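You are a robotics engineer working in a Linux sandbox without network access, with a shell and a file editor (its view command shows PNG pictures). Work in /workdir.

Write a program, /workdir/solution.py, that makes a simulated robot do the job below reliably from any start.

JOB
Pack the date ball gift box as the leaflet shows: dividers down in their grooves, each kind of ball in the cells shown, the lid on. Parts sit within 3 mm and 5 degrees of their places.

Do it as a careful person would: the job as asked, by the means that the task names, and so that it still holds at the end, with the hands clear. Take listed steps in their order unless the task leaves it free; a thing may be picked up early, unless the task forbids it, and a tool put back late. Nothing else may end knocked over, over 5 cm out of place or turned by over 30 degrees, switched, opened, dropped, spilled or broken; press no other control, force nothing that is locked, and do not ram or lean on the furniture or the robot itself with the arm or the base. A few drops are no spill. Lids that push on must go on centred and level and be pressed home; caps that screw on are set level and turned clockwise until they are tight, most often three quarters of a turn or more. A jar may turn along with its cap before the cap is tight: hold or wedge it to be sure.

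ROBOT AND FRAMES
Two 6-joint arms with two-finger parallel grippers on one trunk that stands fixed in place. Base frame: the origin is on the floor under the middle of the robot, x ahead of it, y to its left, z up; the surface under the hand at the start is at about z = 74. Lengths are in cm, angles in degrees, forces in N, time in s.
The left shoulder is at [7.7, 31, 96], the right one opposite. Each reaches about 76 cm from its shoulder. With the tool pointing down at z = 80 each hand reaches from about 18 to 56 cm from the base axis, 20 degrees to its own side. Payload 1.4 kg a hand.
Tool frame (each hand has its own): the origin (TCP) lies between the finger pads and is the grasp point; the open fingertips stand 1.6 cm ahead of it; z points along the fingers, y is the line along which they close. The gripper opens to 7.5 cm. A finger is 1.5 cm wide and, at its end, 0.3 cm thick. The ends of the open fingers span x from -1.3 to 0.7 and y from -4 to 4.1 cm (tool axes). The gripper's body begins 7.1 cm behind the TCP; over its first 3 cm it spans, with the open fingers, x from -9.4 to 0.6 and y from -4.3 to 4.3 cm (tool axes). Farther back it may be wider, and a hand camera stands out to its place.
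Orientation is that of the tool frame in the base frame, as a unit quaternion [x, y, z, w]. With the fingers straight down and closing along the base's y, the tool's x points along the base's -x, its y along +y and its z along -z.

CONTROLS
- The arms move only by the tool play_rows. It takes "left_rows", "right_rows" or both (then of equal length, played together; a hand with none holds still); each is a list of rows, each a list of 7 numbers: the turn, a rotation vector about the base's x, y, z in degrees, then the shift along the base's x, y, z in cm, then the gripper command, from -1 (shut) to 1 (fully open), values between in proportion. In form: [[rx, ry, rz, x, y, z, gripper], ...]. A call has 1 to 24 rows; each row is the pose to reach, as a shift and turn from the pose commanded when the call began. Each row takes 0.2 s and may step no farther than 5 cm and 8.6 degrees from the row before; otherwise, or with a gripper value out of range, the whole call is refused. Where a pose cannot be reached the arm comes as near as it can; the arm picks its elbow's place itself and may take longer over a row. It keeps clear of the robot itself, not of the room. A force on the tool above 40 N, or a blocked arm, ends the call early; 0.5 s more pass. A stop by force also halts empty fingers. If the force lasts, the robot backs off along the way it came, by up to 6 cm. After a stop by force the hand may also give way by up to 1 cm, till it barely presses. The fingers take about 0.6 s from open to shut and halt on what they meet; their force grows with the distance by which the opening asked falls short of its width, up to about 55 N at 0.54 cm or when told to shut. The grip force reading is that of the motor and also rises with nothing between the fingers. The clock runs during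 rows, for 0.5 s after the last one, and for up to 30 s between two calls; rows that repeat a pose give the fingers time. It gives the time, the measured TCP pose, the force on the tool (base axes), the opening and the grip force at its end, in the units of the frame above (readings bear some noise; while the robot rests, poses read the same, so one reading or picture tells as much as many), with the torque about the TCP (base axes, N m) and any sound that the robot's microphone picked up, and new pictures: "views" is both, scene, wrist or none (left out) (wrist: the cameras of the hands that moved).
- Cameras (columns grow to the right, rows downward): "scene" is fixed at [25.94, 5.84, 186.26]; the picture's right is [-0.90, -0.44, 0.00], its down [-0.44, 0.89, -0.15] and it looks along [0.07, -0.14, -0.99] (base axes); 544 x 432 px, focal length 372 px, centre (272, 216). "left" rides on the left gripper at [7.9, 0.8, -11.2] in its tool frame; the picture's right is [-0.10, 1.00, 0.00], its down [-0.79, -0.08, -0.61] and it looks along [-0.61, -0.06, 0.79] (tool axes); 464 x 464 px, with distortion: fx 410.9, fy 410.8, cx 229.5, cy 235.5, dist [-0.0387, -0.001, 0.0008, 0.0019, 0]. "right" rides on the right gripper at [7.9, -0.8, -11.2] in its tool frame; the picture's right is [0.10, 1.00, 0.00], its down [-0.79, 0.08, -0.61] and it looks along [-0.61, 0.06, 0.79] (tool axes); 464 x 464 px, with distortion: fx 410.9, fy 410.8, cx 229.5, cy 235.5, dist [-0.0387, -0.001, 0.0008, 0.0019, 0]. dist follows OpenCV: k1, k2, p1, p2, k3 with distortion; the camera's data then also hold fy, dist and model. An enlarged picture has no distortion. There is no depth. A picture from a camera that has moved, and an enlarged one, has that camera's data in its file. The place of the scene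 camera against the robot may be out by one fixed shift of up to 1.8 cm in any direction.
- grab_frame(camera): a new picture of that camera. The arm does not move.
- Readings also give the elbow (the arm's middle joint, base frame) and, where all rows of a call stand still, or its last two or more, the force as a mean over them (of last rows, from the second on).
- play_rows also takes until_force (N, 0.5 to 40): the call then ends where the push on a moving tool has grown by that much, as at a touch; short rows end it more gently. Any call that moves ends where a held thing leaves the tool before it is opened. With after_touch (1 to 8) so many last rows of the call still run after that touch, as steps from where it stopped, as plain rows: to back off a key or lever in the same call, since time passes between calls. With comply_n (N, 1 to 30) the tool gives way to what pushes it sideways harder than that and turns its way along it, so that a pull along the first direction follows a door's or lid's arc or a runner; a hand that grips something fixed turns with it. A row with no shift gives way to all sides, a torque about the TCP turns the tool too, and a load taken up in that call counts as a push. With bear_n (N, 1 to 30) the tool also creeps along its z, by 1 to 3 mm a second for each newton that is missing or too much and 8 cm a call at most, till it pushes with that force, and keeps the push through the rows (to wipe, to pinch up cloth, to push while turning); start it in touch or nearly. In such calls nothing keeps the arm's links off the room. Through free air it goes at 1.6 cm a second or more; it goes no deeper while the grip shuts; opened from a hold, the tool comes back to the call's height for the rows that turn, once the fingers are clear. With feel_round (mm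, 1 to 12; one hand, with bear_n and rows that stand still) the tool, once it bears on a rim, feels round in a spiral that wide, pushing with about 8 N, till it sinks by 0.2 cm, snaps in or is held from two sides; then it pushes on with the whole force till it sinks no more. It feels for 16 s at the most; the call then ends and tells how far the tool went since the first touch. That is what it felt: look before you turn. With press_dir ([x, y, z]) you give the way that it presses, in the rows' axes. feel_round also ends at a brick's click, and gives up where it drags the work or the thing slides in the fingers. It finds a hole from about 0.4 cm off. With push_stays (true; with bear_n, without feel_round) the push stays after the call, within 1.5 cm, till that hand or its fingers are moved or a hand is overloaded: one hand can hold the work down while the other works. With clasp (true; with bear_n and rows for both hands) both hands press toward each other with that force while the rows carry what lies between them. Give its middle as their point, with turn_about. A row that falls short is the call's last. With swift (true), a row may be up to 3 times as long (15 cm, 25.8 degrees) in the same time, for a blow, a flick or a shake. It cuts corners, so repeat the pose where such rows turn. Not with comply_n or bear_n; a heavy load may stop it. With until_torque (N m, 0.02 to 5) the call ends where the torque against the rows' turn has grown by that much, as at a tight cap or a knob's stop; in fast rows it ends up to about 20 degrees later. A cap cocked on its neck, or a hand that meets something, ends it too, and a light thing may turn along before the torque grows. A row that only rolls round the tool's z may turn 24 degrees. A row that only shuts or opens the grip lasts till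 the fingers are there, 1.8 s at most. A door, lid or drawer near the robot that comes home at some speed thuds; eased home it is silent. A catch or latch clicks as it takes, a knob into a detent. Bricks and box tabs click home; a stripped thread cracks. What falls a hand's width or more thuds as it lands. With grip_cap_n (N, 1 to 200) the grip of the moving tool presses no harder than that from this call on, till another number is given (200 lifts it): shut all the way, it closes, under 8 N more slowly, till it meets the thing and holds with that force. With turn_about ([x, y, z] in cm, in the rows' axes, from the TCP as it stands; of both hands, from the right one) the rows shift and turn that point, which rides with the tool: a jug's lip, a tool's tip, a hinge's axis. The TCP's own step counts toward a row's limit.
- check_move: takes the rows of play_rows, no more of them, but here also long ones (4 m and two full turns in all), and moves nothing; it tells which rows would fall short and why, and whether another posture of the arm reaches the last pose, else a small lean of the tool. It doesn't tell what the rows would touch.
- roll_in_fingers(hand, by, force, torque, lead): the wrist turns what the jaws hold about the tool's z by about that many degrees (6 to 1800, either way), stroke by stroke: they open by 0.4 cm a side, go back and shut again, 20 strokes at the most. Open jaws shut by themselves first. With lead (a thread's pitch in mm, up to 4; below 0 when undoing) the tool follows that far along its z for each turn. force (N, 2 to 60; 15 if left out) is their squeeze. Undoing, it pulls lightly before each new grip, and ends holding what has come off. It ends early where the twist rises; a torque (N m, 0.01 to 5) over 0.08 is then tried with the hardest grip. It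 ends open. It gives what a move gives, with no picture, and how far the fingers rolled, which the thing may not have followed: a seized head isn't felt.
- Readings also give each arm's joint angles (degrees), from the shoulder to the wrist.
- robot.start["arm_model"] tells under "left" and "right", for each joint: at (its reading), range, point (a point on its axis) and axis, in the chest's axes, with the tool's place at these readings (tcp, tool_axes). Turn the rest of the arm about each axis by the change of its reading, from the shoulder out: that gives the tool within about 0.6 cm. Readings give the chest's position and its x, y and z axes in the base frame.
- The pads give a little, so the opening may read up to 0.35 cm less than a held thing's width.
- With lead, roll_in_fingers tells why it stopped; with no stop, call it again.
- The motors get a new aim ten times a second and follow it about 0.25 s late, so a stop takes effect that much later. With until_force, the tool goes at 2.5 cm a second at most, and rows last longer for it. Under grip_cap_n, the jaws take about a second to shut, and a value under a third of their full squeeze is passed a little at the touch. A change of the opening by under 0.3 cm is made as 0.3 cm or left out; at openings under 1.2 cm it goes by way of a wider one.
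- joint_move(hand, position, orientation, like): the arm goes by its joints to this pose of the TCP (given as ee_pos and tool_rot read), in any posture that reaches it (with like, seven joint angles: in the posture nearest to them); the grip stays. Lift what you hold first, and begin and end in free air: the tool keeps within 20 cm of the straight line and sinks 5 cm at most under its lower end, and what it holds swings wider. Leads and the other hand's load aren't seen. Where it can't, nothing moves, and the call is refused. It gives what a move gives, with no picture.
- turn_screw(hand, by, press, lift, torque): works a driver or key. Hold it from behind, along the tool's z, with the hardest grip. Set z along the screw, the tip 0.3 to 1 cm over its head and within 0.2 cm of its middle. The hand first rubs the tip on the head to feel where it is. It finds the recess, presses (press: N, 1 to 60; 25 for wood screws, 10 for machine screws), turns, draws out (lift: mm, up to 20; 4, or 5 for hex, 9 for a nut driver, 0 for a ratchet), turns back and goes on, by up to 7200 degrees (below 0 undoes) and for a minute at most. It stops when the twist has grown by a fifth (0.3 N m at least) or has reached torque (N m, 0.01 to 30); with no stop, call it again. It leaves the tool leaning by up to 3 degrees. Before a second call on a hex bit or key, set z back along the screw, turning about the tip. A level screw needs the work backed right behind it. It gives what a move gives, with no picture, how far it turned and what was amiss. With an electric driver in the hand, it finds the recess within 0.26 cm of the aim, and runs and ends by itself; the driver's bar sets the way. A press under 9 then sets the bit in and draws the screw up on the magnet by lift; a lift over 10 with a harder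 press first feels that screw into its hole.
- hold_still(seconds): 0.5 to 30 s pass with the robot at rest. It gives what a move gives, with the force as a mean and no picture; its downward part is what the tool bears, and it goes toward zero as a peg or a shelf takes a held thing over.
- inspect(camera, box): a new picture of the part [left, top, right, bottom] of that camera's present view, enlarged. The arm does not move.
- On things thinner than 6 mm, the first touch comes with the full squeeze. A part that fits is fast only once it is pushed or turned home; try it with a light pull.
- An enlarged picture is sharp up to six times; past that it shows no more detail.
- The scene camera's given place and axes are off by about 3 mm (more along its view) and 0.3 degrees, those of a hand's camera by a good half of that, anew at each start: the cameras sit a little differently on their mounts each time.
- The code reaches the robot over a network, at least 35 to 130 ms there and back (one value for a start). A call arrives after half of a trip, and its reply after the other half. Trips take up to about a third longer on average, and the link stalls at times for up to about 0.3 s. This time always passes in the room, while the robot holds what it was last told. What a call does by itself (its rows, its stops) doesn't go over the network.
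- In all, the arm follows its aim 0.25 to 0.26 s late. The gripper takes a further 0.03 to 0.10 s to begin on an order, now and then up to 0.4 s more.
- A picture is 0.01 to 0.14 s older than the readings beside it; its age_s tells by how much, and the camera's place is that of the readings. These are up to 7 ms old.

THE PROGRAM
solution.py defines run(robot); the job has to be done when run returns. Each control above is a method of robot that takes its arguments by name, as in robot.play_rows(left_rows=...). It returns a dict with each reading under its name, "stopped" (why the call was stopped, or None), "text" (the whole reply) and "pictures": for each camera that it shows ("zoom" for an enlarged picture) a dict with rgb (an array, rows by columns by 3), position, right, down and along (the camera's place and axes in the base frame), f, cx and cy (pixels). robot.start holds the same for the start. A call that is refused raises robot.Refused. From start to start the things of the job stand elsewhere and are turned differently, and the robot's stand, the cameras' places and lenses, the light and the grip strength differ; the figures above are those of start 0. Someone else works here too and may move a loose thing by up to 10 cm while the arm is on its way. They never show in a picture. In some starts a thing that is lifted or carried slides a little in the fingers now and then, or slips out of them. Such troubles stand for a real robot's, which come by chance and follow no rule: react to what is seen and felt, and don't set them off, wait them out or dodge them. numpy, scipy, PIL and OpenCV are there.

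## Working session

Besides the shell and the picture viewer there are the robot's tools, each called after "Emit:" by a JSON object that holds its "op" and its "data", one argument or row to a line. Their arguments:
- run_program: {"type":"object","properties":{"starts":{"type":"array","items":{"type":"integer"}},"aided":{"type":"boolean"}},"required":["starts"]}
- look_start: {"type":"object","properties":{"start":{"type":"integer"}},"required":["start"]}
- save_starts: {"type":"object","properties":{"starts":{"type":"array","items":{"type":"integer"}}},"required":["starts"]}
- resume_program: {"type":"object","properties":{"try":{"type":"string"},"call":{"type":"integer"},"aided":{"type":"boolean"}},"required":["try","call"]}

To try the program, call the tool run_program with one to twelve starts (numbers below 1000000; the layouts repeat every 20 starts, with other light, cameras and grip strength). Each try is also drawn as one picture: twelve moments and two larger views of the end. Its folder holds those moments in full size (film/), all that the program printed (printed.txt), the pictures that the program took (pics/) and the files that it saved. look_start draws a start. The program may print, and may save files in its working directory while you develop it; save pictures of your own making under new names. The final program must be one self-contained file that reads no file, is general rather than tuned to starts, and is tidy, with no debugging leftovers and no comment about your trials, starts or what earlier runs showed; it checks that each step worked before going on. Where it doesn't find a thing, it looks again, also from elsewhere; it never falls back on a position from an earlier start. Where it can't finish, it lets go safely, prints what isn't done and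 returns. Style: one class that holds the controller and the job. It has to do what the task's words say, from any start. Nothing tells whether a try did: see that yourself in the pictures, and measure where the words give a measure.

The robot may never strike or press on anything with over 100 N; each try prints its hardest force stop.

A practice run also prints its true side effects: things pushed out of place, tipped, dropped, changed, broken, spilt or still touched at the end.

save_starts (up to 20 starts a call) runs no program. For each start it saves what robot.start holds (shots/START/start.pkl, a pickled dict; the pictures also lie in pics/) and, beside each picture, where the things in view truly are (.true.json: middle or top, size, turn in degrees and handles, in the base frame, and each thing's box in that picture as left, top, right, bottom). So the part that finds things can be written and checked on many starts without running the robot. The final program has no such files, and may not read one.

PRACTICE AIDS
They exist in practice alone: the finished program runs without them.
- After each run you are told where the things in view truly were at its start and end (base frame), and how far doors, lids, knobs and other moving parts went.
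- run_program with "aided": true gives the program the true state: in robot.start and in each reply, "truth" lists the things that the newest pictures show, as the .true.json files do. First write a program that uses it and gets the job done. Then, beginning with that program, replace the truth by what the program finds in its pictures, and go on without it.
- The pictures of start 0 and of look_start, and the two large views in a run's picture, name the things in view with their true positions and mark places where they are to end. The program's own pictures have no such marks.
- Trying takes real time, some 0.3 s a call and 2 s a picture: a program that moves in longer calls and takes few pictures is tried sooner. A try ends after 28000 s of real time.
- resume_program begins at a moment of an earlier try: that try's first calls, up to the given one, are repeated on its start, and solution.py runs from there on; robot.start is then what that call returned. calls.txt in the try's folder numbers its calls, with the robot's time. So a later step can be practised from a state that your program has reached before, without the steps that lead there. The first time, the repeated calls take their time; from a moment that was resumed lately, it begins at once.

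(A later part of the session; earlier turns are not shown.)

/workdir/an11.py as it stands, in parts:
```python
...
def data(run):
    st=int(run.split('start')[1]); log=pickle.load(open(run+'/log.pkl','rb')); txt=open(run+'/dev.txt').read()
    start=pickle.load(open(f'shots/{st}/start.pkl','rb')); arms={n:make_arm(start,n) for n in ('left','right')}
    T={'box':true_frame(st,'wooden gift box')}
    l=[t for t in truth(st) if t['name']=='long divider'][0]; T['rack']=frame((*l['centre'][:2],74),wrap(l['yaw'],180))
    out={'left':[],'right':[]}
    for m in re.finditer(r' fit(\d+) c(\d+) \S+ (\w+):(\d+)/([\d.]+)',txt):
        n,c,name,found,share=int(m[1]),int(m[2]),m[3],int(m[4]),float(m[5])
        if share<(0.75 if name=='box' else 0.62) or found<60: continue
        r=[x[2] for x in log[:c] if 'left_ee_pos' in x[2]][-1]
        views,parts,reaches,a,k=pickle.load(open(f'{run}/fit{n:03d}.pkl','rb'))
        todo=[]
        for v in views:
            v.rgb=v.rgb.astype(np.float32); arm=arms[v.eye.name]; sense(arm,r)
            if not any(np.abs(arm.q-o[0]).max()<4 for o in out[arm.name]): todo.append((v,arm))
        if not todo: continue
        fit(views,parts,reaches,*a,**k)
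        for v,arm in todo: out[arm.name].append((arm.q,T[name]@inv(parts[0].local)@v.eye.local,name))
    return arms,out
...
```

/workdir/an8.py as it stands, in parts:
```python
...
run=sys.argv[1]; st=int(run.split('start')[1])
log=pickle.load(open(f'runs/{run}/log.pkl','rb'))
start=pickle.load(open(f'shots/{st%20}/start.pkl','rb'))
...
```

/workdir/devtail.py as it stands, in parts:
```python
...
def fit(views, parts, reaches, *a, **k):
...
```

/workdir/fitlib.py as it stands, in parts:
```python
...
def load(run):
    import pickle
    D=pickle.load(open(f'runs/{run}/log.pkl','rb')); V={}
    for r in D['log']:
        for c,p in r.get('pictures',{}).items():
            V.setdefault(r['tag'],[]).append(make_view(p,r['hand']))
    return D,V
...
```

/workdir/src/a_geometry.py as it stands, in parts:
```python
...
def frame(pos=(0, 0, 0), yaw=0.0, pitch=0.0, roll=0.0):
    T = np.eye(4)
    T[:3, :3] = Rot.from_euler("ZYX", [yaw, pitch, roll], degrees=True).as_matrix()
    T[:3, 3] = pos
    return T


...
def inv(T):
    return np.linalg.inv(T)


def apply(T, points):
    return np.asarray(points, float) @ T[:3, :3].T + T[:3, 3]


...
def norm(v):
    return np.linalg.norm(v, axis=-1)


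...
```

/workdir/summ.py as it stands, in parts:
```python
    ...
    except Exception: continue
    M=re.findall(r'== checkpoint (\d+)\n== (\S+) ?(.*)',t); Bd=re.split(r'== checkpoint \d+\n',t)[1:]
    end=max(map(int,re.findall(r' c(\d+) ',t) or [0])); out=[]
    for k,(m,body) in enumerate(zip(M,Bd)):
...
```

```bash
cd /workdir && awk '/== close_lid/,0' runs/026_start6/dev.txt | cut -c1-170 | sed -n 1,100p; awk '/== close_lid/,0' runs/026_start11/dev.txt | grep -B3 -E '^(enter|press)' | grep -E '^(enter|press|align)' | cut -c1-150
```

```text
== close_lid
  r c573 dq[-64.78  28.91 -35.19  32.63  21.24  -7.68] err[ 0.68 -0.35 -0.01  0.23 -0.09  0.37] xyz[0.19 0.35 0.17] sd -0.36 0.63
  l c574 dq[ -6.5   28.57 -79.08  62.95   9.35  32.57] err[ 0.22  0.15 -0.33  0.33 -0.12  0.02] xyz[-0.17 -0.15  0.01] sd -0.13 1.04
 fit232 c575 0.0s lid:169/0.77 l=0.77[-0.15  0.1   0.47  0.3   0.11 -0.27]
 fit233 c575 0.0s lid:169/0.76 l=0.76[-0.2   0.11  0.08  0.29 -1.5  -0.26]
 fit234 c575 0.0s lid:168/0.76 l=0.76[-0.09  0.1   0.85  0.31  1.72 -0.26]
 fit235 c575 0.0s lid:169/0.77 l=0.77[ 0.01  0.01  0.    0.   -0.    0.  ]
  r c576 dq[ 96.19 -29.97  39.24 -41.96   9.19  56.58] err[-0.13 -0.23  0.29 -0.12  0.17 -0.18] xyz[ 0.05 -0.14 -0.05] sd -0.29 0.67
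  l c577 dq[ -6.8   -3.55  37.67 -55.75  -9.87 -34.28] err[ 0.06 -0.38  0.31 -0.16  0.28  0.08] xyz[-0.    0.02  0.21] sd -0.01 1.12
 fit236 c578 0.0s lid:58/0.64 l=0.64[ 0.06  0.16  0.73 -0.09 -0.07  0.32]
  l c579 dq[-0.32  3.35  3.33 -6.53 -0.94 -1.  ] err[ 0.15 -0.04 -0.09  0.22  0.54  0.36] xyz[-0.03 -0.01  0.05] sd 0.0 1.12
 fit237 c580 0.0s lid:61/0.69 l=0.69[ 0.05 -0.   -0.02  0.    0.02 -0.05]
  l c582 dq[ 0.   -3.6  -5.12  8.73  0.   -0.  ] err[ 0.01  0.12  1.12 -0.14 -0.1   0.  ] xyz[-0.47  0.2  -0.75] sd -0.03 1.15
  l c583 dq[  8.88 -30.82  49.83 -19.9    2.03   3.07] err[-0.09  0.45  0.02  0.55 -0.33 -0.17] xyz[-0.27  0.18 -0.41] sd -0.17 1.06
 fit238 c584 0.1s box:143/0.68 sho:1/1.00 r=0.66[-1.31  0.74  0.12  0.84  0.69 -0.05]
 fit239 c584 0.1s box:113/0.63 sho:1/1.00 r=0.60[-0.88  1.28  0.29  0.84  0.62  0.15]
 fit240 c584 0.1s box:131/0.64 sho:0/0.00 r=0.59[ 0.78  1.14 -0.32  0.53  0.88 -0.2 ]
 fit241 c584 0.1s box:152/0.70 sho:2/0.67 r=0.66[-1.18  0.62  0.27  0.38  0.39 -0.15]
 fit242 c584 0.1s box:123/0.67 sho:0/0.00 r=0.64[ 0.12  1.27  0.8   1.18  0.69 -0.01]
 fit243 c584 0.1s box:112/0.63 sho:1/1.00 r=0.60[-0.47  1.27  0.45  0.93  0.34  0.07]
 fit244 c584 0.1s box:159/0.70 sho:2/1.00 r=0.69[-0.    0.08 -0.01  0.02 -0.    0.03]
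 fit245 c586 0.3s box:218/0.76 lid:139/0.74 l=0.71[-0.01  0.17  0.31 -0.   -0.01  0.23] r=0.74[ 0.02 -0.05 -0.03 -0.02  0.   -0.04]
align 3.37 [-1.23  0.63 -0.11 -1.28  0.62  0.88 -1.25  0.66 -0.88 -1.29  0.65  0.11]
  l c587 dq[0.  0.  0.  0.  0.  0.4] err[-0.09 -0.05  0.11  0.28 -0.17 -0.32] xyz[-0.12  0.13 -0.07] sd -0.17 1.06
  l c588 dq[ 0.    3.43  0.   -3.59  0.   -0.18] err[ 0.03  0.21 -0.09  0.28  0.03 -0.12] xyz[-0.08  0.06 -0.14] sd -0.23 1.02
align 0.45 [-0.2   0.09 -0.03 -0.16  0.08  0.4  -0.2   0.08 -0.4  -0.16  0.07  0.03]
  l c589 dq[ 0.   -0.5   0.    0.23  0.    0.  ] err[-0.01  0.37 -0.01 -0.06  0.01 -0.  ] xyz[-0.04  0.04 -0.24] sd -0.33 1.09
  l c590 dq[ 0.    0.    0.   -0.64  0.    0.  ] err[-0.03  0.02 -0.04  0.34  0.01  0.1 ] xyz[-0.09  0.08 -0.05] sd -0.32 1.09
align 0.62 [-0.09  0.06 -0.01 -0.11  0.06  0.37 -0.09  0.07 -0.37 -0.11  0.07  0.01]
  l c591 dq[0.   0.   0.   0.36 0.   0.  ] err[ 0.02  0.02 -0.01  0.12 -0.01  0.  ] xyz[-0.04  0.02 -0.03] sd -0.32 1.09
  l c592 dq[ 0.    0.    0.   -0.82  0.    0.  ] err[-0.05 -0.02 -0.03  0.11 -0.12  0.01] xyz[-0.02  0.01  0.01] sd -0.31 1.09
align 0.71 [-0.   -0.02  0.03 -0.   -0.02  0.31 -0.01 -0.01 -0.31 -0.01 -0.01 -0.03]
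  l c593 dq[ 0.   -0.35  0.    0.    0.    0.  ] err[ 0.03 -0.47  0.04  0.14  0.03 -0.01] xyz[ 0.01 -0.02  0.28] sd -0.17 1.0
  l c594 dq[0.   0.77 0.   0.   0.   0.  ] err[ 0.04  0.09 -0.01  0.07 -0.01  0.  ] xyz[-0.05  0.   -0.07] sd -0.19 0.98
align 0.59 [-0.13 -0.    0.02 -0.1  -0.    0.35 -0.14 -0.01 -0.35 -0.11 -0.01 -0.02]
  l c595 dq[ 0.22 -0.4   0.    0.45  0.    0.  ] err[ 0.08  0.14  0.06  0.29 -0.1   0.  ] xyz[-0.2   0.04 -0.17] sd -0.23 1.01
  l c596 dq[-0.38  0.16  0.   -0.99  0.    0.  ] err[ 0.01  0.29 -0.04 -0.13 -0.01  0.  ] xyz[ 0.01 -0.01 -0.16] sd -0.31 0.95
align 0.48 [ 0.01 -0.06  0.05  0.03 -0.06  0.28  0.   -0.07 -0.28  0.02 -0.07 -0.05]
  l c597 dq[ 0.23 -0.51  0.    0.    0.    0.  ] err[ 0.05  0.2  -0.01  0.19 -0.09 -0.  ] xyz[-0.13  0.01 -0.16] sd -0.36 0.99
  l c598 dq[-0.35  0.1   0.    0.    0.    0.  ] err[ 0.03  0.2  -0.07  0.22  0.11  0.1 ] xyz[-0.08  0.05 -0.14] sd -0.42 0.95
align 0.45 [-0.07  0.    0.05 -0.11 -0.    0.33 -0.08  0.02 -0.33 -0.12  0.02 -0.05]
  l c599 dq[ 0.   -0.55  0.    0.48  0.    0.39] err[-0.06  0.06  0.09  0.51 -0.12 -0.18] xyz[-0.21  0.18 -0.16] sd -0.43 0.96
  l c600 dq[ 0.    0.24  0.   -1.21  0.   -0.32] err[-0.02  0.02 -0.09  0.13 -0.19 -0.08] xyz[-0.02 -0.03  0.01] sd -0.42 0.96
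align 0.71 [-0.13 -0.03  0.1  -0.03 -0.03  0.29 -0.13 -0.06 -0.29 -0.04 -0.06 -0.1 ]
  l c601 dq[ 0.19 -0.41  0.    0.    0.    0.  ] err[ 0.05 -0.23  0.08 -0.03  0.03  0.09] xyz[-0.01 -0.04  0.12] sd -0.35 0.91
  l c602 dq[-0.35  0.53  0.    0.    0.    0.  ] err[-0.08 -0.18  0.1  -0.18  0.07  0.01] xyz[0.08 0.03 0.1 ] sd -0.29 0.95
align 0.91 [ 0.03  0.09  0.1  -0.03  0.09  0.27  0.02  0.12 -0.27 -0.04  0.11 -0.1 ]
  l c603 dq[ 0.   -0.21  0.    0.    0.37  0.  ] err[-0.02  0.1  -0.01  0.19 -0.07  0.1 ] xyz[-0.08  0.04 -0.09] sd -0.31 0.96
  l c604 dq[ 0.    0.2   0.    0.   -0.53  0.  ] err[ 0.07  0.1  -0.05  0.06 -0.15 -0.  ] xyz[-0.07 -0.06 -0.05] sd -0.33 0.94
align 0.71 [-0.18 -0.03  0.19 -0.16 -0.03  0.24 -0.19 -0.03 -0.24 -0.17 -0.03 -0.19]
  l c605 dq[ 0.    0.    0.    0.4  -0.36  0.39] err[0.06 0.   0.02 0.37 0.04 0.21] xyz[-0.16  0.05 -0.07] sd -0.33 0.94
  l c606 dq[ 0.    0.    0.   -1.07  0.56 -0.71] err[-0.09 -0.04  0.03 -0.09  0.03 -0.18] xyz[0.07 0.05 0.03] sd -0.32 0.94
align 0.8 [ 0.    0.06  0.1   0.07  0.05  0.25 -0.    0.04 -0.25  0.06  0.03 -0.1 ]
 fit246 c608 0.2s box:165/0.66 lid:166/0.75 l=0.60[-0.01  0.07 -0.22 -0.07 -0.1  -0.  ] r=0.69[-0.09 -0.09  0.03 -0.    0.05 -0.01]
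align 0.82 [-0.17 -0.03  0.09  0.06 -0.03  0.24 -0.17 -0.11 -0.24  0.05 -0.11 -0.09]
  l c609 dq[ 0.13 -0.24  0.    0.    0.   -0.18] err[-0.01 -0.2   0.07 -0.04 -0.17 -0.09] xyz[-0.01 -0.04  0.11] sd -0.25 0.9
  l c610 dq[-0.29  0.5   0.    0.    0.    0.59] err[-0.1   0.01  0.09 -0.01 -0.    0.11] xyz[-0.01  0.08 -0.05] sd -0.25 0.9
align 0.65 [-0.05  0.02  0.2  -0.1   0.02  0.18 -0.05  0.04 -0.18 -0.1   0.04 -0.2 ]
 fit247 c612 0.2s box:163/0.66 lid:162/0.74 l=0.60[-0.   -0.17 -0.03 -0.02  0.01  0.04] r=0.68[ 0.   -0.02 -0.01 -0.01  0.01  0.  ]
align 0.73 [-0.02  0.05  0.17 -0.11  0.05  0.18 -0.02  0.08 -0.18 -0.11  0.08 -0.17]
  l c613 dq[0.  1.6 0.  0.  0.  0. ] err[ 0.   -0.11  0.03 -0.29 -0.18 -0.31] xyz[ 0.08 -0.09  0.1 ] sd -0.25 0.9
 fit248 c615 0.2s box:85/0.52 lid:145/0.90 l=0.55[-0.09  0.04 -0.02  0.09  0.03 -0.09] r=0.68[-0.05  0.1   0.05  0.05 -0.   -0.01]
  l c616 dq[ 0.47 -4.86 -0.04  2.79  1.   -0.01] err[-0.12  0.08  0.12  0.2   0.05 -0.17] xyz[-0.07  0.19 -0.15] sd -0.27 0.88
 fit249 c617 0.1s box:161/0.72 sho:1/0.50 r=0.71[ 0.04  0.11  0.05  0.   -0.13  0.02]
 fit250 c617 0.1s box:125/0.55 sho:0/0.00 r=0.55[ 0.14  0.44  0.1   0.09 -0.    0.18]
 fit251 c617 0.1s box:147/0.70 sho:1/0.50 r=0.68[ 0.08  0.07  0.27  0.6   0.92 -0.01]
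 fit252 c617 0.1s box:159/0.72 sho:1/0.50 r=0.70[ 0.01 -0.02  0.   -0.   -0.   -0.02]
 fit253 c619 0.3s box:225/0.79 lid:137/0.75 l=0.72[-0.08  0.07  0.37  0.17  0.07 -0.02] r=0.76[-0.01 -0.02 -0.03 -0.03  0.01 -0.01]
align 3.37 [-0.73  0.77 -0.16 -0.95  0.76  0.79 -0.74  0.86 -0.79 -0.96  0.85  0.16]
  l c620 dq[ 0.    3.27  0.   -2.66 -0.84  0.  ] err[-0.   -0.18  0.01 -0.16 -0.04 -0.  ] xyz[ 0.07 -0.06  0.14] sd -0.21 0.92
align 0.93 [-0.01 -0.02  0.12 -0.   -0.02  0.22 -0.02 -0.02 -0.22 -0.01 -0.02 -0.12]
  l c621 dq[ 0.   -0.11  0.    0.    0.    0.  ] err[-0.12  0.12 -0.03 -0.06  0.01 -0.  ] xyz[ 0.07  0.06 -0.06] sd -0.24 0.94
  l c622 dq[0.   0.18 0.   0.   0.   0.  ] err[ 0.01 -0.04  0.01  0.12 -0.01 -0.1 ] xyz[-0.04  0.03  0.01] sd -0.23 0.95
align 0.79 [ 0.03  0.08  0.1   0.02  0.07  0.24  0.02  0.08 -0.24  0.02  0.08 -0.1 ]
  l c623 dq[0.   0.   0.   0.   0.42 0.  ] err[-0.02 -0.01  0.01 -0.09  0.19  0.1 ] xyz[0.07 0.03 0.01] sd -0.22 0.95
  l c624 dq[ 0.    0.    0.    0.   -0.79  0.  ] err[ 0.08 -0.02  0.01  0.11  0.06  0.01] xyz[-0.06 -0.01 -0.01] sd -0.22 0.95
align 0.8 [-0.04 -0.    0.15 -0.03 -0.    0.21 -0.05 -0.   -0.21 -0.04 -0.   -0.15]
 fit254 c626 0.2s box:163/0.65 lid:164/0.74 l=0.58[ 0.15 -0.08 -0.03 -0.04  0.01 -0.04] r=0.68[-0.05 -0.12  0.01 -0.05  0.   -0.01]
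align 0.81 [-0.06 -0.03  0.1  -0.02 -0.03  0.23 -0.06 -0.04 -0.23 -0.02 -0.04 -0.1 ]
  l c627 dq[0.   1.67 0.   0.   0.   0.  ] err[-0.    0.11 -0.07 -0.24  0.03  0.04] xyz[ 0.1  -0.06 -0.  ] sd -0.22 0.95
 fit255 c629 0.2s box:79/0.48 lid:145/0.90 l=0.53[-0.12  0.1  -0.08  0.06 -0.02 -0.01] r=0.66[0.   0.17 0.05 0.07 0.   0.02]
  l c630 dq[ 0.25 -5.18  0.15  2.76  0.57 -0.07] err[-0.08 -0.08  0.25  0.2  -0.07 -0.39] xyz[-0.14  0.18 -0.11] sd -0.19 0.97
 fit256 c631 0.1s box:154/0.70 sho:2/1.00 r=0.69[ 0.03  0.14 -0.01 -0.01 -0.1   0.05]
 fit257 c631 0.1s box:143/0.69 sho:2/1.00 r=0.67[0.06 0.12 0.2  0.58 0.97 0.04]
 fit258 c631 0.1s box:119/0.54 sho:0/0.00 r=0.54[ 0.28  0.47 -1.54 -0.32 -0.13  0.17]
 fit259 c631 0.1s box:154/0.70 sho:2/1.00 r=0.69[ 0.03  0.14 -0.01  0.07 -0.02  0.05]
 fit260 c631 0.1s box:122/0.54 sho:0/0.00 r=0.54[0.32 0.51 0.09 0.41 0.17 0.19]
 fit261 c631 0.1s box:133/0.62 sho:2/1.00 r=0.59[-0.79  0.23 -0.82 -0.03 -0.96  0.27]
 fit262 c631 0.0s box:151/0.69 sho:2/1.00 r=0.68[ 0.02 -0.    0.01  0.   -0.01 -0.01]
 fit263 c633 0.3s box:218/0.77 lid:134/0.74 l=0.70[-0.11  0.06  0.09  0.07 -0.02  0.04] r=0.74[-0.01 -0.07  0.02 -0.01  0.   -0.04]
align 3.53 [-1.11  0.68 -0.15 -1.03  0.67  0.8  -1.12  0.66 -0.8  -1.04  0.65  0.15]
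  l c634 dq[ 0.    0.    0.    0.    0.45 -0.22] err[-0.03 -0.04  0.13 -0.07 -0.03  0.  ] xyz[-0.03  0.04 -0.04] sd -0.18 0.97
  l c635 dq[ 0.    3.53  0.   -2.9  -0.57  0.5 ] err[ 0.06  0.12 -0.01  0.07 -0.12 -0.  ] xyz[-0.08 -0.03 -0.09] sd -0.22 0.95
align 0.51 [-0.19  0.01  0.03 -0.17  0.01  0.29 -0.2   0.   -0.29 -0.17  0.   -0.03]
  l c636 dq[ 0.2  -0.45  0.    0.31  0.    0.  ] err[ 0.22  0.32  0.03  0.02  0.09 -0.1 ] xyz[-0.16 -0.04 -0.24] sd -0.31 1.01
  l c637 dq[-0.52  0.    0.   -0.72  0.    0.  ] err[ 0.15  0.    0.02 -0.07 -0.01  0.1 ] xyz[-0.06 -0.1  -0.  ] sd -0.3 1.01
align 0.7 [-0.05 -0.07  0.02 -0.01 -0.07  0.23 -0.05 -0.08 -0.23 -0.02 -0.08 -0.02]
  l c638 dq[0.19 0.   0.   0.   0.   0.  ] err[ 0.   -0.01  0.02  0.12  0.   -0.  ] xyz[-0.04  0.03 -0.02] sd -0.3 1.01
  l c639 dq[-0.3  0.   0.   0.   0.   0. ] err[-0.13  0.11 -0.05 -0.07  0.01 -0.1 ] xyz[ 0.09  0.07 -0.04] sd -0.29 1.01
align 0.61 [ 0.08  0.09  0.    0.03  0.09  0.25  0.08  0.11 -0.25  0.03  0.11 -0.  ]
align 0.92 [-0.08 -0.08  0.44 -0.15 -0.08  0.21 -0.1  -0.06 -0.21 -0.17 -0.06 -0.44]
enter [-0.1  -0.12  0.   -0.09 -0.12 -0.31 -0.12 -0.13 -0.73 -0.11 -0.13 -1.04]
align 0.91 [ 0.05  0.05  0.43  0.05  0.05  0.11  0.04  0.04 -0.11  0.03  0.04 -0.43]
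enter [-0.09 -0.11  0.2  -0.1  -0.12 -0.36 -0.11 -0.12 -0.46 -0.12 -0.13 -1.02]
align 0.91 [-0.1  -0.1   0.41 -0.05 -0.1   0.14 -0.11 -0.12 -0.14 -0.06 -0.12 -0.41]
enter [-0.12 -0.12 -0.03 -0.1  -0.12 -0.28 -0.14 -0.13 -0.64 -0.12 -0.13 -0.9 ]
align 0.88 [-0.01 -0.02  0.27 -0.02 -0.02  0.2  -0.02 -0.02 -0.2  -0.03 -0.02 -0.27]
enter [-0.12 -0.12 -0.07 -0.11 -0.12 -0.27 -0.13 -0.13 -0.65 -0.12 -0.13 -0.85]
enter [-0.12 -0.12 -0.08 -0.12 -0.12 -0.4  -0.13 -0.12 -0.57 -0.13 -0.13 -0.88]
align 0.84 [-0.01 -0.02  0.26  0.09 -0.02  0.03 -0.02 -0.06 -0.03  0.08 -0.06 -0.26]
enter [-0.14 -0.11 -0.1  -0.07 -0.12 -0.45 -0.14 -0.14 -0.5  -0.08 -0.14 -0.85]
align 0.47 [-0.    0.04  0.19 -0.01  0.04  0.16 -0.01  0.05 -0.16 -0.02  0.05 -0.19]
enter [-0.1  -0.12 -0.2  -0.11 -0.12 -0.45 -0.11 -0.12 -0.69 -0.13 -0.12 -0.94]
press [-0.1  -0.12  2.   -0.11 -0.12  1.75 -0.11 -0.12  1.51 -0.13 -0.12  1.26]
```

```bash
cd /workdir && awk '/== checkpoint 849/,/== checkpoint 870/' runs/026_start3/dev.txt | grep -v '^ fit' | cut -c1-230; awk '/== checkpoint 977/,/== checkpoint 1023/' runs/026_start3/dev.txt | grep -E '^( !!|take|took)' | cut -c1-230; grep -h -B2 -A2 '^ !!' runs/026_start11/dev.txt runs/026_start6/dev.txt | grep -v '^ fit' | cut -c1-200
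```

```text
== checkpoint 849
== place_ball 35 10
  r c850 dq[-10.09   2.45  -2.25   6.42  -1.62 -12.32] err[-0.1   0.31 -0.01 -0.05  0.02 -0.04] xyz[ 0.01 -0.06 -0.13] sd -0.07 0.53
take left sesame [34.85 28.58 75.85] 35
  l c851 dq[-44.   -60.89  75.2  -14.78   1.85   1.94] err[-0.07  0.62 -0.03 -0.31 -0.08 -0.33] xyz[ 0.01  0.03 -0.17] sd -0.62 0.83
 pin [33.92 28.53 75.8 ] seen [ 0.02 -0.   -0.02]
 !! 853 play_rows None ["left hand out of reach, approached as far as the arm can: row 1 (row 1: the arm would meet the robot's body; short by 0.7 cm and 0.0 degrees)"]
  l c853 dq[ -0.11  14.9    1.62 -16.82  -0.03   0.22] err[  0.02 -10.18  -0.9   11.42  -0.01  -0.16] xyz[-1.15  0.15  2.42] sd -0.62 0.83
 pin [34.   28.52 75.74] seen [-0.06  0.01  0.04] [ 0.1  -0.01 -0.07]
 !! 855 play_rows None ["left hand out of reach, approached as far as the arm can: row 1 (row 1: the arm would meet the robot's body; short by 2.2 cm and 0.0 degrees)"]
  l c855 dq[ -0.45  24.6   -1.45 -23.49  -0.21  -0.13] err[  0.42 -24.36   1.5   23.23   0.24   0.18] xyz[-3.25  0.26  5.33] sd -0.62 0.83
 pin [34.01 28.52 75.73] seen [ 0.08 -0.01 -0.05] [ 0.03 -0.01 -0.03]
 !! 857 play_rows None ["left hand out of reach, approached as far as the arm can: row 1 (row 1: the arm would meet the robot's body; short by 1.7 cm and 0.0 degrees)"]
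  l c857 dq[ -0.36  24.81   0.   -23.55   0.     0.  ] err[  0.34 -24.58   0.05  23.29   0.03   0.04] xyz[-2.09  0.11  5.96] sd -0.62 0.83
 pin [34.04 28.51 75.71] seen [ 0.   -0.   -0.01] [ 0.08 -0.01 -0.07]
 !! 859 play_rows None ["left hand out of reach, approached as far as the arm can: row 1 (row 1: the arm would meet the robot's body; short by 1.7 cm and 0.0 degrees)"]
  l c859 dq[ -0.36  24.89   0.   -23.68   0.     0.  ] err[  0.34 -24.66   0.04  23.43   0.03   0.04] xyz[-2.1   0.11  5.98] sd -0.62 0.83
 pin [34.04 28.51 75.7 ] seen [ 0.08 -0.01 -0.06] [ 0.02 -0.   -0.02]
  l c863 dq[-0.   -8.37 -6.26 14.63  0.   -0.  ] err[ 0.01 -1.2   0.8  -0.72 -0.4   0.4 ] xyz[-0.02 -0.15  0.16] sd -0.62 0.83
took False width 4.84 force 0.1 in hand [34.04 28.51 75.7 ]
  r c864 dq[-30.39  12.38 -28.32  22.82  33.69  34.8 ] err[ 0.11 -0.03 -0.39  0.31 -0.05 -0.09] xyz[0.07 0.03 0.17] sd -0.06 0.54
  l c865 dq[  40.29   73.69 -120.29   73.66   -0.67   -3.29] err[ 0.13  0.96 -1.75  1.12  0.35  0.49] xyz[-0.01 -0.05 -0.01] sd -0.82 0.69
  l c867 dq[-34.01 -58.05  71.39 -13.06   1.14  11.42] err[-0.02 -0.24 -0.02  0.48 -0.31 -0.35] xyz[-0.23 -0.    0.1 ] sd -0.73 0.64
  l c869 dq[ -4.39  26.75 -28.85   1.75  -0.32  -4.07] err[-0.02  0.1   0.08 -0.18 -0.16  0.02] xyz[ 0.05 -0.04 -0.09] sd -0.74 0.62
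surveyed 2 [(2, 35, 29), (3, 52, 36)]
== checkpoint 870
take left sesame [34.83 28.49 75.85] 35
 !! 981 play_rows None ["left hand out of reach, approached as far as the arm can: row 1 (row 1: the arm would meet the robot's body; short by 1.2 cm and 0.0 degrees)"]
 !! 983 play_rows None ["left hand out of reach, approached as far as the arm can: row 1 (row 1: the arm would meet the robot's body; short by 2.7 cm and 2.0 degrees)"]
 !! 986 play_rows None ["left hand out of reach, approached as far as the arm can: row 1 (row 1: the arm would meet the robot's body; short by 1.6 cm and 0.0 degrees)"]
took True width 3.25 force 1.5 in hand [-0.35  0.    1.37]
place_ball [ 0.11 -0.09 -0.19] true [ 0.04 -0.05 -0.08]
 !! 481 play_rows stopped in row 1 (left hand): the force on the tool passed its limit at 40 N (the readings are from after the stop); the commanded pose is now the measured one ['stops so far: 1, the
  l c482 dq[ 0.   -4.53 -4.29  8.81  0.    0.  ] err[-0.42  0.16  0.32 -0.3  -0.09 -0.2 ] xyz[ 0.12  0.27 -0.24] sd -0.19 0.94
--
== checkpoint 623
== place_ball 0 7
 !! 624 play_rows None ['right hand out of reach, approached as far as the arm can: row 6 (row 6: the arm would meet the other arm; short by 2.2 cm and 1.0 degrees)', 'stops so far: 1, the hardest at 
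  r c624 dq[ 40.95 -20.47   7.55 -10.29  10.42  45.78] err[-6.93  0.62  0.04  1.13 -3.27 -7.05] xyz[ 0.9  -1.75 -0.13] sd -0.65 0.83
take left pistachio [29.4  27.92 75.85] 0
--
== checkpoint 408
== place_ball 0 6
 !! 409 play_rows None ['right hand out of reach, approached as far as the arm can: row 6 (row 6: the arm would meet the other arm; short by 0.9 cm and 0.0 degrees)']
  r c409 dq[ 38.54   8.51 -14.06  -7.03  18.09  36.37] err[-10.78  -6.7    8.66   0.68  -5.47  -9.31] xyz[ 0.6  -6.53 -1.36] sd -0.12 0.66
take left sesame [30.64 35.71 75.85] 0
```

```bash
cd /workdir && awk '/== checkpoint 456/,/== checkpoint 484/' runs/026_start11/dev.txt | grep -v '^ fit' | cut -c1-200 | tail -16; cat > an31.py <<'E'
from lib import *
log=pickle.load(open('runs/026_start11/log.pkl','rb'))
for n in range(474,484):
    name,kw,r=log[n]
    print(n+1,name,r.get('left_ft_force'),r.get('left_grip_width'),r.get('left_finger_force'),r.get('left_ee_pos'),[ (t['centre']) for t in r.get('truth') or [] if 'ball' in t['name'] and t['centre'][1]<20 or 'box' in t['name']])
print(log[480][2]['text'][:900]); print(np.array(log[480][1]['left_rows']))
E
python3 an31.py
```

```text
took True width 3.26 force 2.9 in hand [-0.26  0.    1.19]
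  l c468 dq[ 44.01  16.44 -28.8   12.4    0.13  -0.96] err[ 0.12 -0.37  0.37 -0.3  -0.44 -0.04] xyz[-0.14 -0.16  0.11] sd -0.02 0.9
align 4.56 [-0.67 -0.28  0.  ]
  l c472 dq[ 0.    3.73  0.   -1.4   0.95  0.  ] err[ 0.02  0.18  0.27 -0.05 -0.23  0.09] xyz[-0.21  0.06 -0.21] sd -0.07 0.86
align 0.46 [-0.24 -0.09  0.  ]
  l c473 dq[ 0.   -0.65  0.    0.18  0.    0.  ] err[ 0.02  0.41 -0.25  0.29 -0.01  0.  ] xyz[-0.08  0.04 -0.17] sd -0.19 0.94
  l c474 dq[ 0.    0.    0.   -0.99  0.   -1.21] err[-0.07  0.07  0.04  0.09  0.03  0.  ] xyz[-0.02  0.1  -0.05] sd -0.19 0.94
align 0.7 [ 0.06  0.02 -0.  ]
align 0.85 [ 0.12 -0.08  0.  ]
  l c477 dq[0.   0.85 0.   0.   0.   0.  ] err[ 0.03 -0.3   0.16 -0.04  0.04  0.08] xyz[-0.   -0.02  0.14] sd -0.19 0.94
  l c478 dq[0.  0.6 0.  0.  0.  0. ] err[-0.05  0.02 -0.02 -0.12 -0.08 -0.  ] xyz[ 0.05 -0.03 -0.01] sd -0.19 0.94
place_ball [ 0.11 -0.09 -0.19] true [ 0.04 -0.05 -0.08]
 !! 481 play_rows stopped in row 1 (left hand): the force on the tool passed its limit at 40 N (the readings are from after the stop); the commanded pose is now the measured one ['stops so far: 1, the
  l c482 dq[ 0.   -4.53 -4.29  8.81  0.    0.  ] err[-0.42  0.16  0.32 -0.3  -0.09 -0.2 ] xyz[ 0.12  0.27 -0.24] sd -0.19 0.94
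rests 0.5696825137956908 [-0.56  0.61  0.11] true [-0.52  0.57  0.1 ]
== checkpoint 484
475 grab_frame None None None None [[33.9, -6.3, 75.5], [37.1, 4.8, 77.7]]
476 inspect None None None None [[33.9, -6.3, 75.5], [37.1, 4.8, 77.7]]
477 play_rows [-1.2, 1.3, 0.4] 3.26 3.1 [35.99, 3.65, 78.83] [[33.9, -6.3, 75.5], [37.0, 4.9, 77.4]]
478 play_rows [-0.3, -0.1, 0.1] 3.26 2.2 [35.9, 3.74, 78.42] [[33.9, -6.3, 75.5], [36.8, 5.0, 77.0]]
479 grab_frame None None None None [[33.9, -6.3, 75.5], [36.8, 5.0, 77.0]]
480 inspect None None None None [[33.9, -6.3, 75.5], [36.8, 5.0, 77.0]]
481 play_rows [1.9, -1.2, 0.3] 3.74 0.1 [35.8, 3.58, 78.65] [[33.8, -6.1, 75.5], [36.0, 5.9, 76.5]]
482 play_rows [0.4, 0.2, -1.5] 4.03 0.0 [35.92, 3.85, 83.41] [[33.8, -6.1, 75.5], [36.0, 5.9, 76.5]]
483 grab_frame None None None None [[33.8, -6.1, 75.5], [36.0, 5.9, 76.5]]
484 inspect None None None None [[33.8, -6.1, 75.5], [36.0, 5.9, 76.5]]
t: 649.8
left_ee_pos: [35.8, 3.58, 78.65]
left_tool_rot: [0.321, 0.947, -0.019, 0.013]
left_ft_force: [1.9, -1.2, 0.3]
left_moment: [0.0, 0.12, -0.03]
left_grip_width: 3.74
left_finger_force: 0.1
left_joint angles: [40.6, 45.7, 0.0, 85.5, 46.6, 88.6, 3.2]
left_elbow: [21.9, 16.41, 114.4]
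right_ee_pos: [29.13, -14.42, 97.09]
right_tool_rot: [-0.518, 0.801, 0.168, 0.249]
right_ft_force: [0.0, 0.0, 0.1]
right_moment: [0.02, 0.0, 0.0]
right_grip_width: 1.41
right_finger_force: 0.0
right_joint angles: [25.8, -16.4, 0.0, 123.6, 44.9, 67.9, -34.4]
right_elbow: [1.1, -32.4, 121.31]
left joints allow a turn about the tool's z of: [120.0, -120.0]
chest position: [0.02, 0.0, 95.99]
chest axes: [[1.0, 0.0, 0.0], [0.0, 1.0, 0.0], [0.0, 0.0, 1.0]]
stops so far: 1, the hardest at 40 N
stopped in row 1 (left hand): the force on the tool passed its limit at 40 N (the readings are from after the stop); th
[[-0.75 -0.7   0.    0.28 -0.24  0.63  0.08]
 [-0.75 -0.7   0.    0.28 -0.24  0.63  0.08]
 [-0.75 -0.7   0.    0.28 -0.24  0.63  0.08]]
```

```bash
cd /workdir && cat > an31.py <<'E'
from lib import *
import re
for run in ('026_start11','026_start6','026_start3'):
    log=pickle.load(open(f'runs/{run}/log.pkl','rb'))
    txt=open(f'runs/{run}/dev.txt').read()
    for blk in re.split(r'== checkpoint \d+\n',txt):
        if not blk.startswith('== place_ball') or 'rests' not in blk: continue
        side=re.search(r'take (\w+)',blk).group(1)
        tk=re.search(r'took True width ([\d.]+) force ([\d.]+) in hand (.*)',blk)
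        fits=re.findall(r' fit(\d+) c(\d+)',blk); f,c=map(int,fits[-2])
        views,parts,reaches,a,k=pickle.load(open(f'runs/{run}/fit{int(fits[-1][0]):03d}.pkl','rb'))
        views,parts,reaches,a,k=pickle.load(open(f'runs/{run}/fit{f:03d}.pkl','rb'))
        hand=views[0].eye; ball=[b for b in views[0].clutter if b.parent is hand][0]
        # true ball in read tool frame, at lift and before release
        out=[]
        first=int(re.findall(r' c(\d+) ',blk[blk.index('took True')-200:blk.index('took True')])[-1])
        for n in (first-1,first,first+1,c-3):
            name,kw,r=log[n-1]
            if side+'_ee_pos' not in r: continue
            T_=frame(r[side+'_ee_pos']); T_[:3,:3]=Rot.from_quat(r[side+'_tool_rot']).as_matrix()
            b=[apply(inv(T_),t['centre']) for t in r.get('truth') or [] if 'ball' in t['name']]
            if b: out.append(min(b,key=norm).round(1))
        print(run[4:],blk.split('\n')[0][14:],side[0],tk.group(1),tk.group(2),tk.group(3),'->',ball.local[:3,3],'read-frame',*out,'|',re.search(r'place_ball \[.*true (.*)',blk).group(1) if re.search(r'place_ball \[.*true (.*)',blk) else '',re.search(r'rests \S+ (\[.*?\])',blk).group(1))
E
python3 an31.py
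```

```text
start11 7 1 l 3.22 1.7 [-0.34  0.    0.98] -> [-0.59 -0.06  1.45] read-frame [-0.4  0.7  1.4] [-0.3  0.8  1.5] [0.2 1.9 1.6] |  [ 0.   -0.05  0.05]
start11 0 0 l 3.26 2.9 [-0.26  0.    1.19] -> [-0.58 -0.07  1.62] read-frame [-0.4 -0.2  1.3] [-0.4 -0.1  1.4] [0.1 1.6 1.5] [0.  1.6 1.4] | [ 0.04 -0.05 -0.08] [-0.56  0.61  0.11]
start11 21 3 l 3.29 4.0 [-0.38  0.    0.99] -> [-0.49 -0.    1.27] read-frame [ 5.7  2.9 -1.1] [7.4 2.8 2.5] [11.3 11.2 -0.2] |  [-0.16 -0.07  0.05]
start11 14 2 l 3.26 4.3 [-0.18  0.    1.05] -> [-0.66 -0.05  1.61] read-frame [5.7 6.8 0.2] [7.1 6.4 4.1] [9.4 8.8 2.6] |  [-0.16  0.04  0.05]
start11 28 4 l 3.26 6.3 [-0.04  0.    0.9 ] -> [-0.28 -0.04  0.99] read-frame [ 0.5 -0.7  1.4] [ 0.6 -0.6  1.4] [1.4 2.4 1.4] [1.5 2.1 1.4] | [-0.29 -0.1  -0.15] [-0.07  0.36  0.1 ]
start11 35 5 l 3.29 1.2 [-0.29  0.    1.12] -> [-0.41 -0.05  1.17] read-frame [0.3 0.5 1.9] [0.5 0.5 1.9] [1.6 2.4 1.7] [1.8 2.1 1.8] | [0.14 0.04 0.22] [0.04 0.07 0.06]
start11 0 7 l 3.29 5.3 [-0.29  0.    1.19] -> [-0.58 -0.07  1.52] read-frame [-0.4  0.4  1.3] [-0.4  0.3  1.4] [0.3 1.9 1.5] | [ 0.11 -0.05  0.11] [-0.05 -0.    0.1 ]
start11 0 6 l 3.26 6.4 [-0.3   0.    1.28] -> [-0.35 -0.05  1.47] read-frame [ 0.8 -0.8  1.3] [ 0.8 -0.7  1.3] [0.4 1.9 1.3] | [ 0.13 -0.15  0.05] [ 0.01 -0.21  0.11]
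start11 14 9 l 3.26 1.3 [-0.13  0.    0.88] -> [-0.14 -0.08  0.81] read-frame [0.2 0.3 0.8] [0.2 0.3 0.9] [1.3 2.4 1. ] | [-0.03 -0.08  0.14] [-0.11 -0.01  0.11]
start11 14 8 l 3.26 4.8 [-0.17  0.    1.07] -> [-0.55 -0.05  1.52] read-frame [ 0.  -0.5  1.7] [ 0.  -0.4  1.7] [0.8 2.2 1.7] | [ 0.02 -0.17  0.09] [-0.62  0.56  0.16]
start11 21 10 l 3.26 6.0 [-0.18  0.    1.06] -> [-0.3  -0.06  1.24] read-frame [-0.2  0.3  1.3] [-0.3  0.3  1.4] [1.4 2.4 1.7] | [-0.05 -0.14  0.04] [-0.07  0.06  0.06]
start11 28 11 l 3.29 1.7 [-0.05  0.    1.2 ] -> [-0.25  0.    1.43] read-frame [0.4 0.2 1.8] [0.4 0.2 1.9] [1.9 2.5 1.9] [1.8 2.3 1.9] | [-0.2  -0.24 -0.02] [0.08 0.21 0.05]
start6 7 0 l 3.23 3.7 [-0.23  0.    1.03] -> [-0.2   0.03  1.05] read-frame [-0.4  0.   1. ] [-0.3  0.1  1. ] [-0.5 -0.3  1. ] | [ 0.09  0.1  -0.13] [0.04 0.05 0.06]
start6 14 2 l 3.27 1.8 [-0.32  0.    1.08] -> [-0.35  0.07  1.23] read-frame [ 3.6  4.6 -0.3] [4.8 4.8 3.7] [3.6 8.3 4.1] |  [0.   0.   0.05]
start6 21 3 l 3.27 5.2 [-0.18  0.    1.07] -> [-0.25  0.09  1.09] read-frame [-0.6  0.1  0.9] [-0.5  0.1  0.8] [-0.8 -0.5  1.1] | [ 0.1   0.03 -0.16] [-0.48  0.47  0.14]
start6 14 1 l 3.07 6.1 [-0.17  0.    0.9 ] -> [-0.16  0.1   0.84] read-frame [-0.2 -0.   0.6] [-0.1  0.   0.6] [-0.4 -0.4  0.6] | [0.06 0.06 0.18] [-0.05 -0.01  0.1 ]
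start6 21 4 l 3.23 3.9 [-0.37  0.    1.07] -> [-0.35  0.1   1.06] read-frame [-0.5  0.2  0.7] [-0.5  0.2  0.7] [-0.8 -0.6  1. ] | [ 0.16 -0.09  0.22] [ 0.02 -0.16  0.05]
start6 28 5 l 3.2 2.0 [-0.15  0.    1.11] -> [-0.38  0.08  1.39] read-frame [ 5.2  0.4 -2.1] [7.  0.6 1.5] [3.2 3.3 3.4] | [-0.05  0.08 -0.  ] [-0.13  0.1   0.06]
start6 0 6 l 3.23 3.8 [-0.08  0.    1.1 ] -> [-0.11  0.09  1.19] read-frame [-0.3  0.4  1.2] [-0.4  0.4  1.2] [-0.5 -0.2  1.2] [-0.4 -0.2  1.3] | [ 0.17  0.07 -0.14] [-0.62  0.68  0.11]
start6 0 7 l 3.23 4.4 [-0.06  0.    1.07] -> [-0.15  0.07  1.17] read-frame [-0.4  0.8  1.2] [-0.4  0.7  1.2] [-0.4 -0.3  1.3] | [-0.17 -0.01  0.02] [ 0.48 -0.37  0.21]
start6 7 8 l 3.27 1.3 [0.09 0.   1.14] -> [0.03 0.04 1.26] read-frame [-0.   0.2  1.1] [0.  0.2 1.1] [-0.3 -0.4  1.3] | [-0.02  0.03  0.15] [-0.59  0.45  0.16]
start6 14 10 l 3.3 2.2 [-0.33  0.    1.04] -> [-0.52  0.04  1.29] read-frame [-0.6  0.5  1. ] [-0.7  0.5  1. ] [-0.9 -0.4  1.3] | [ 0.18 -0.01  0.3 ] [ 0.07 -0.15  0.06]
start6 21 11 l 3.23 3.0 [-0.18  0.    1.18] -> [-0.43  0.1   1.54] read-frame [-5.8 -3.8  3.2] [-4.6 -3.6  6.8] [3.4 3.2 4.3] |  [-0.03 -0.1   0.1 ]
start6 28 9 l 3.14 5.3 [0.4  0.   1.38] -> [0.42 0.09 1.27] read-frame [0.2 0.1 0.9] [0.3 0.2 0.9] [-0.  -0.4  1.1] | [-0.03 -0.02 -0.03] [-0.21 -0.03  0.1 ]
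start3 21 0 l 3.25 2.3 [0.01 0.   1.21] -> [-0.02  0.17  1.27] read-frame [0.4 0.2 1.4] [0.5 0.2 1.5] [0.7 0.9 1.5] | [-0.15 -0.12  0.19] [-0.16 -0.06  0.05]
start3 35 2 l 3.25 4.2 [-0.07  0.    1.13] -> [-0.24  0.17  1.33] read-frame [ 2.7  5.9 -0.2] [5.2 5.9 3. ] [8.2 7.6 0.8] |  [-0.11 -0.01  0.06]
start3 28 1 l 3.1 5.4 [0.03 0.   1.13] -> [-0.01  0.16  1.09] read-frame [-3.8 -4.9  4.1] [-2.1 -4.9  7.5] [6.1 4.6 3.8] |  [-0.05 -0.05  0.05]
start3 35 3 l 3.25 3.1 [-0.32  0.    1.17] -> [-0.48  0.16  1.75] read-frame [ 6.4  3.3 -3.1] [8.8 3.3 0.1] [10.8 10.7 -1.1] |  [0.04 0.11 0.06]
start3 35 4 l 3.25 1.7 [-0.22  0.    1.2 ] -> [-0.34  0.19  1.42] read-frame [ 0.2 -0.2  1.8] [ 0.2 -0.2  1.8] [1.  1.1 1.9] | [-0.03 -0.12  0.04] [-0.16 -0.06  0.06]
start3 35 5 r 3.13 5.6 [-0.11  0.    0.96] -> [-0.18  0.08  1.07] read-frame [ 0.5 -0.6  1.2] [ 0.6 -0.6  1.2] [ 0.1 -0.   1.1] | [ 0.09 -0.09  0.05] [ 0.07 -0.04  0.05]
start3 14 6 l 3.25 1.9 [-0.17  0.    1.22] -> [-0.43  0.16  1.55] read-frame [0.  0.5 1.7] [-0.   0.5  1.7] [0.4 1.  1.8] | [-0.14 -0.15 -0.03] [-0.21  0.04  0.05]
start3 21 7 l 3.29 1.4 [-0.08  0.    1.23] -> [-0.32  0.15  1.54] read-frame [0.2 0.6 1.8] [0.2 0.6 1.8] [0.5 1.  1.7] | [-0.1  -0.02  0.23] [-0.    0.1   0.05]
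start3 28 8 l 3.22 4.8 [-0.04  0.    1.22] -> [-0.22  0.16  1.44] read-frame [ 0.2 -0.2  1.6] [ 0.3 -0.1  1.8] [0.9 1.  1.8] | [-0.   -0.09  0.05] [0.55 0.51 0.16]
start3 35 9 l 3.25 0.8 [-0.13  0.    0.89] -> [-0.11  0.19  0.95] read-frame [0.3 0.2 1.4] [0.4 0.1 1.5] [1.1 1.  1.3] | [ 0.16 -0.06  0.13] [ 0.01 -0.11  0.05]
start3 35 10 l 3.25 1.5 [-0.35  0.    1.37] -> [-0.6   0.18  1.74] read-frame [0.  0.2 2.1] [-0.   0.2  2.1] [0.9 1.3 2.1] | [ 0.07 -0.2   0.05] [-0.21 -0.01  0.05]
start3 35 11 l 3.22 5.6 [0.24 0.   1.29] -> [-0.01  0.16  1.72] read-frame [ 0.6 -0.2  1.9] [ 0.6 -0.2  2. ] [1.5 1.2 2.2] | [ 0.32 -0.22  0.17] [-0.04 -0.16  0.05]
```

```bash
cd /workdir && cat > an32.py <<'E'
from lib import *
import re
for run in sys.argv[1:]:
    log=pickle.load(open(f'runs/{run}/log.pkl','rb'))
    txt=open(f'runs/{run}/dev.txt').read()
    for blk in re.split(r'== checkpoint \d+\n',txt):
        if not blk.startswith('== place_ball') or 'rests' not in blk: continue
        side=re.search(r'take (\w+)',blk).group(1)
        tk=re.search(r'took True width ([\d.]+) force ([\d.]+) in hand (.*)',blk)
        fits=re.findall(r' fit(\d+) c(\d+)',blk); f,c=map(int,fits[-2])
        first=int(re.findall(r' c(\d+) ',blk[blk.index('took True')-200:blk.index('took True')])[-1])
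        ups=[];tr=[]
        for n in (first-1,c+1):
            name,kw,r=log[n-1]
            ups.append(np.degrees(Rot.from_quat(r[side+'_tool_rot']).as_matrix()[2]))
        T_=lambda r:np.array(r[side+'_ee_pos'])
        def near(n,p):
            b=[t for t in log[n-1][2].get('truth') or [] if 'ball' in t['name']]
            b=min(b,key=lambda t:norm(t['centre']-p)) if b else None
            return b if b and norm(b['centre']-p)<4 else None
        p=T_(log[first-2][2]); a,b=near(first-2,p),near(first-1,p)
        p=T_(log[c][2]); pre=near(c,p)
        rest=np.array(re.search(r'rests \S+ \[(.*?)\]',blk).group(1).split(),float)
        print(run[4:],blk.split('\n')[0][14:].ljust(5),tk.group(1),tk.group(2),'dtilt',(ups[1]-ups[0]).round(1)[:2],'grip moved',a and b and np.subtract(b['centre'],a['centre']).round(1),'z',pre and pre['centre'][2], 'ROLL' if norm(rest[:2])>0.5 else '',rest[:2])
print(a)
E
python3 an32.py 026_start11 026_start6 026_start3 024_start16
```

```text
start11 7 1   3.22 1.7 dtilt [2.1 0.2] grip moved [0. 0. 0.] z None  [ 0.   -0.05]
start11 0 0   3.26 2.9 dtilt [2.6 0.4] grip moved [0.  0.1 0. ] z 77.0 ROLL [-0.56  0.61]
start11 21 3  3.29 4.0 dtilt [-1.  -4.3] grip moved None z None  [-0.16 -0.07]
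start11 14 2  3.26 4.3 dtilt [ 3.4 -6.7] grip moved None z None  [-0.16  0.04]
start11 28 4  3.26 6.3 dtilt [1.8 0.2] grip moved [0.  0.1 0. ] z 78.0  [-0.07  0.36]
start11 35 5  3.29 1.2 dtilt [-0.2  1.1] grip moved [0. 0. 0.] z 78.3  [0.04 0.07]
start11 0 7   3.29 5.3 dtilt [4.6 0.6] grip moved [0.  0.1 0. ] z 77.4  [-0.05 -0.  ]
start11 0 6   3.26 6.4 dtilt [0.1 1.6] grip moved [-0.1  0.1  0. ] z 77.3  [ 0.01 -0.21]
start11 14 9  3.26 1.3 dtilt [-1.3 -1.2] grip moved [0. 0. 0.] z 78.3  [-0.11 -0.01]
start11 14 8  3.26 4.8 dtilt [ 3.1 -0.3] grip moved [0.  0.1 0. ] z 77.6 ROLL [-0.62  0.56]
start11 21 10 3.26 6.0 dtilt [-5.6  2.4] grip moved [0. 0. 0.] z 77.8  [-0.07  0.06]
start11 28 11 3.29 1.7 dtilt [-0.4  2. ] grip moved [ 0.  -0.1  0. ] z 77.7  [0.08 0.21]
start6 7 0   3.23 3.7 dtilt [2.2 0.7] grip moved [0.  0.1 0. ] z 77.7  [0.04 0.05]
start6 14 2  3.27 1.8 dtilt [3.1 1.1] grip moved None z None  [0. 0.]
start6 21 3  3.27 5.2 dtilt [1.1 0.2] grip moved [0. 0. 0.] z 77.8 ROLL [-0.48  0.47]
start6 14 1  3.07 6.1 dtilt [ 1.9 -0.4] grip moved [0.  0.1 0. ] z 78.3  [-0.05 -0.01]
start6 21 4  3.23 3.9 dtilt [0.3 0.7] grip moved [0. 0. 0.] z 78.2  [ 0.02 -0.16]
start6 28 5  3.2 2.0 dtilt [2.3 1.2] grip moved None z 77.8  [-0.13  0.1 ]
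start6 0 6   3.23 3.8 dtilt [3.1 0.2] grip moved [0.  0.1 0. ] z 77.5 ROLL [-0.62  0.68]
start6 0 7   3.23 4.4 dtilt [1.6 0. ] grip moved [-0.1  0.1  0. ] z 77.5 ROLL [ 0.48 -0.37]
start6 7 8   3.27 1.3 dtilt [ 1.2 -0.2] grip moved [0. 0. 0.] z 77.7 ROLL [-0.59  0.45]
start6 14 10 3.3 2.2 dtilt [ 0.8 -0.2] grip moved [-0.1  0.2  0. ] z 78.0  [ 0.07 -0.15]
start6 21 11 3.23 3.0 dtilt [1.6 0.4] grip moved None z None  [-0.03 -0.1 ]
start6 28 9  3.14 5.3 dtilt [ 2.9 -0.1] grip moved [0. 0. 0.] z 77.5  [-0.21 -0.03]
start3 21 0  3.25 2.3 dtilt [ 1.  -1.3] grip moved [0.  0.1 0. ] z 77.9  [-0.16 -0.06]
start3 35 2  3.25 4.2 dtilt [ 0.7 -0.9] grip moved None z None  [-0.11 -0.01]
start3 28 1  3.1 5.4 dtilt [ 1.5 -0.8] grip moved None z None  [-0.05 -0.05]
start3 35 3  3.25 3.1 dtilt [ 1.1 -0.6] grip moved None z None  [0.04 0.11]
start3 35 4  3.25 1.7 dtilt [ 1.  -1.1] grip moved [-0.1  0.4  0. ] z 77.9  [-0.16 -0.06]
start3 35 5  3.13 5.6 dtilt [ 1.2 -0.4] grip moved [-0.1  0.1  0. ] z 78.1  [ 0.07 -0.04]
start3 14 6  3.25 1.9 dtilt [ 3.3 -0.1] grip moved [0.1 0.2 0. ] z 77.4  [-0.21  0.04]
start3 21 7  3.29 1.4 dtilt [ 1.6 -0.3] grip moved [0.1 0.3 0. ] z 77.8  [-0.   0.1]
start3 28 8  3.22 4.8 dtilt [ 1.9 -0.7] grip moved [-0.1  0.3  0.1] z 77.7 ROLL [0.55 0.51]
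start3 35 9  3.25 0.8 dtilt [ 1.  -0.2] grip moved [0.  0.3 0. ] z 78.3  [ 0.01 -0.11]
start3 35 10 3.25 1.5 dtilt [3.4 3.6] grip moved [0.  0.2 0. ] z 77.8  [-0.21 -0.01]
start3 35 11 3.22 5.6 dtilt [2.3 1.2] grip moved [0.  0.3 0. ] z 77.6  [-0.04 -0.16]Traceback (most recent call last):
  File "/workdir/an32.py", line 23, in <module>
    rest=np.array(re.search(r'rests \S+ \[(.*?)\]',blk).group(1).split(),float)
                  ^^^^^^^^^^^^^^^^^^^^^^^^^^^^^^^^^^^^^^^^^^^
AttributeError: 'NoneType' object has no attribute 'group'
```

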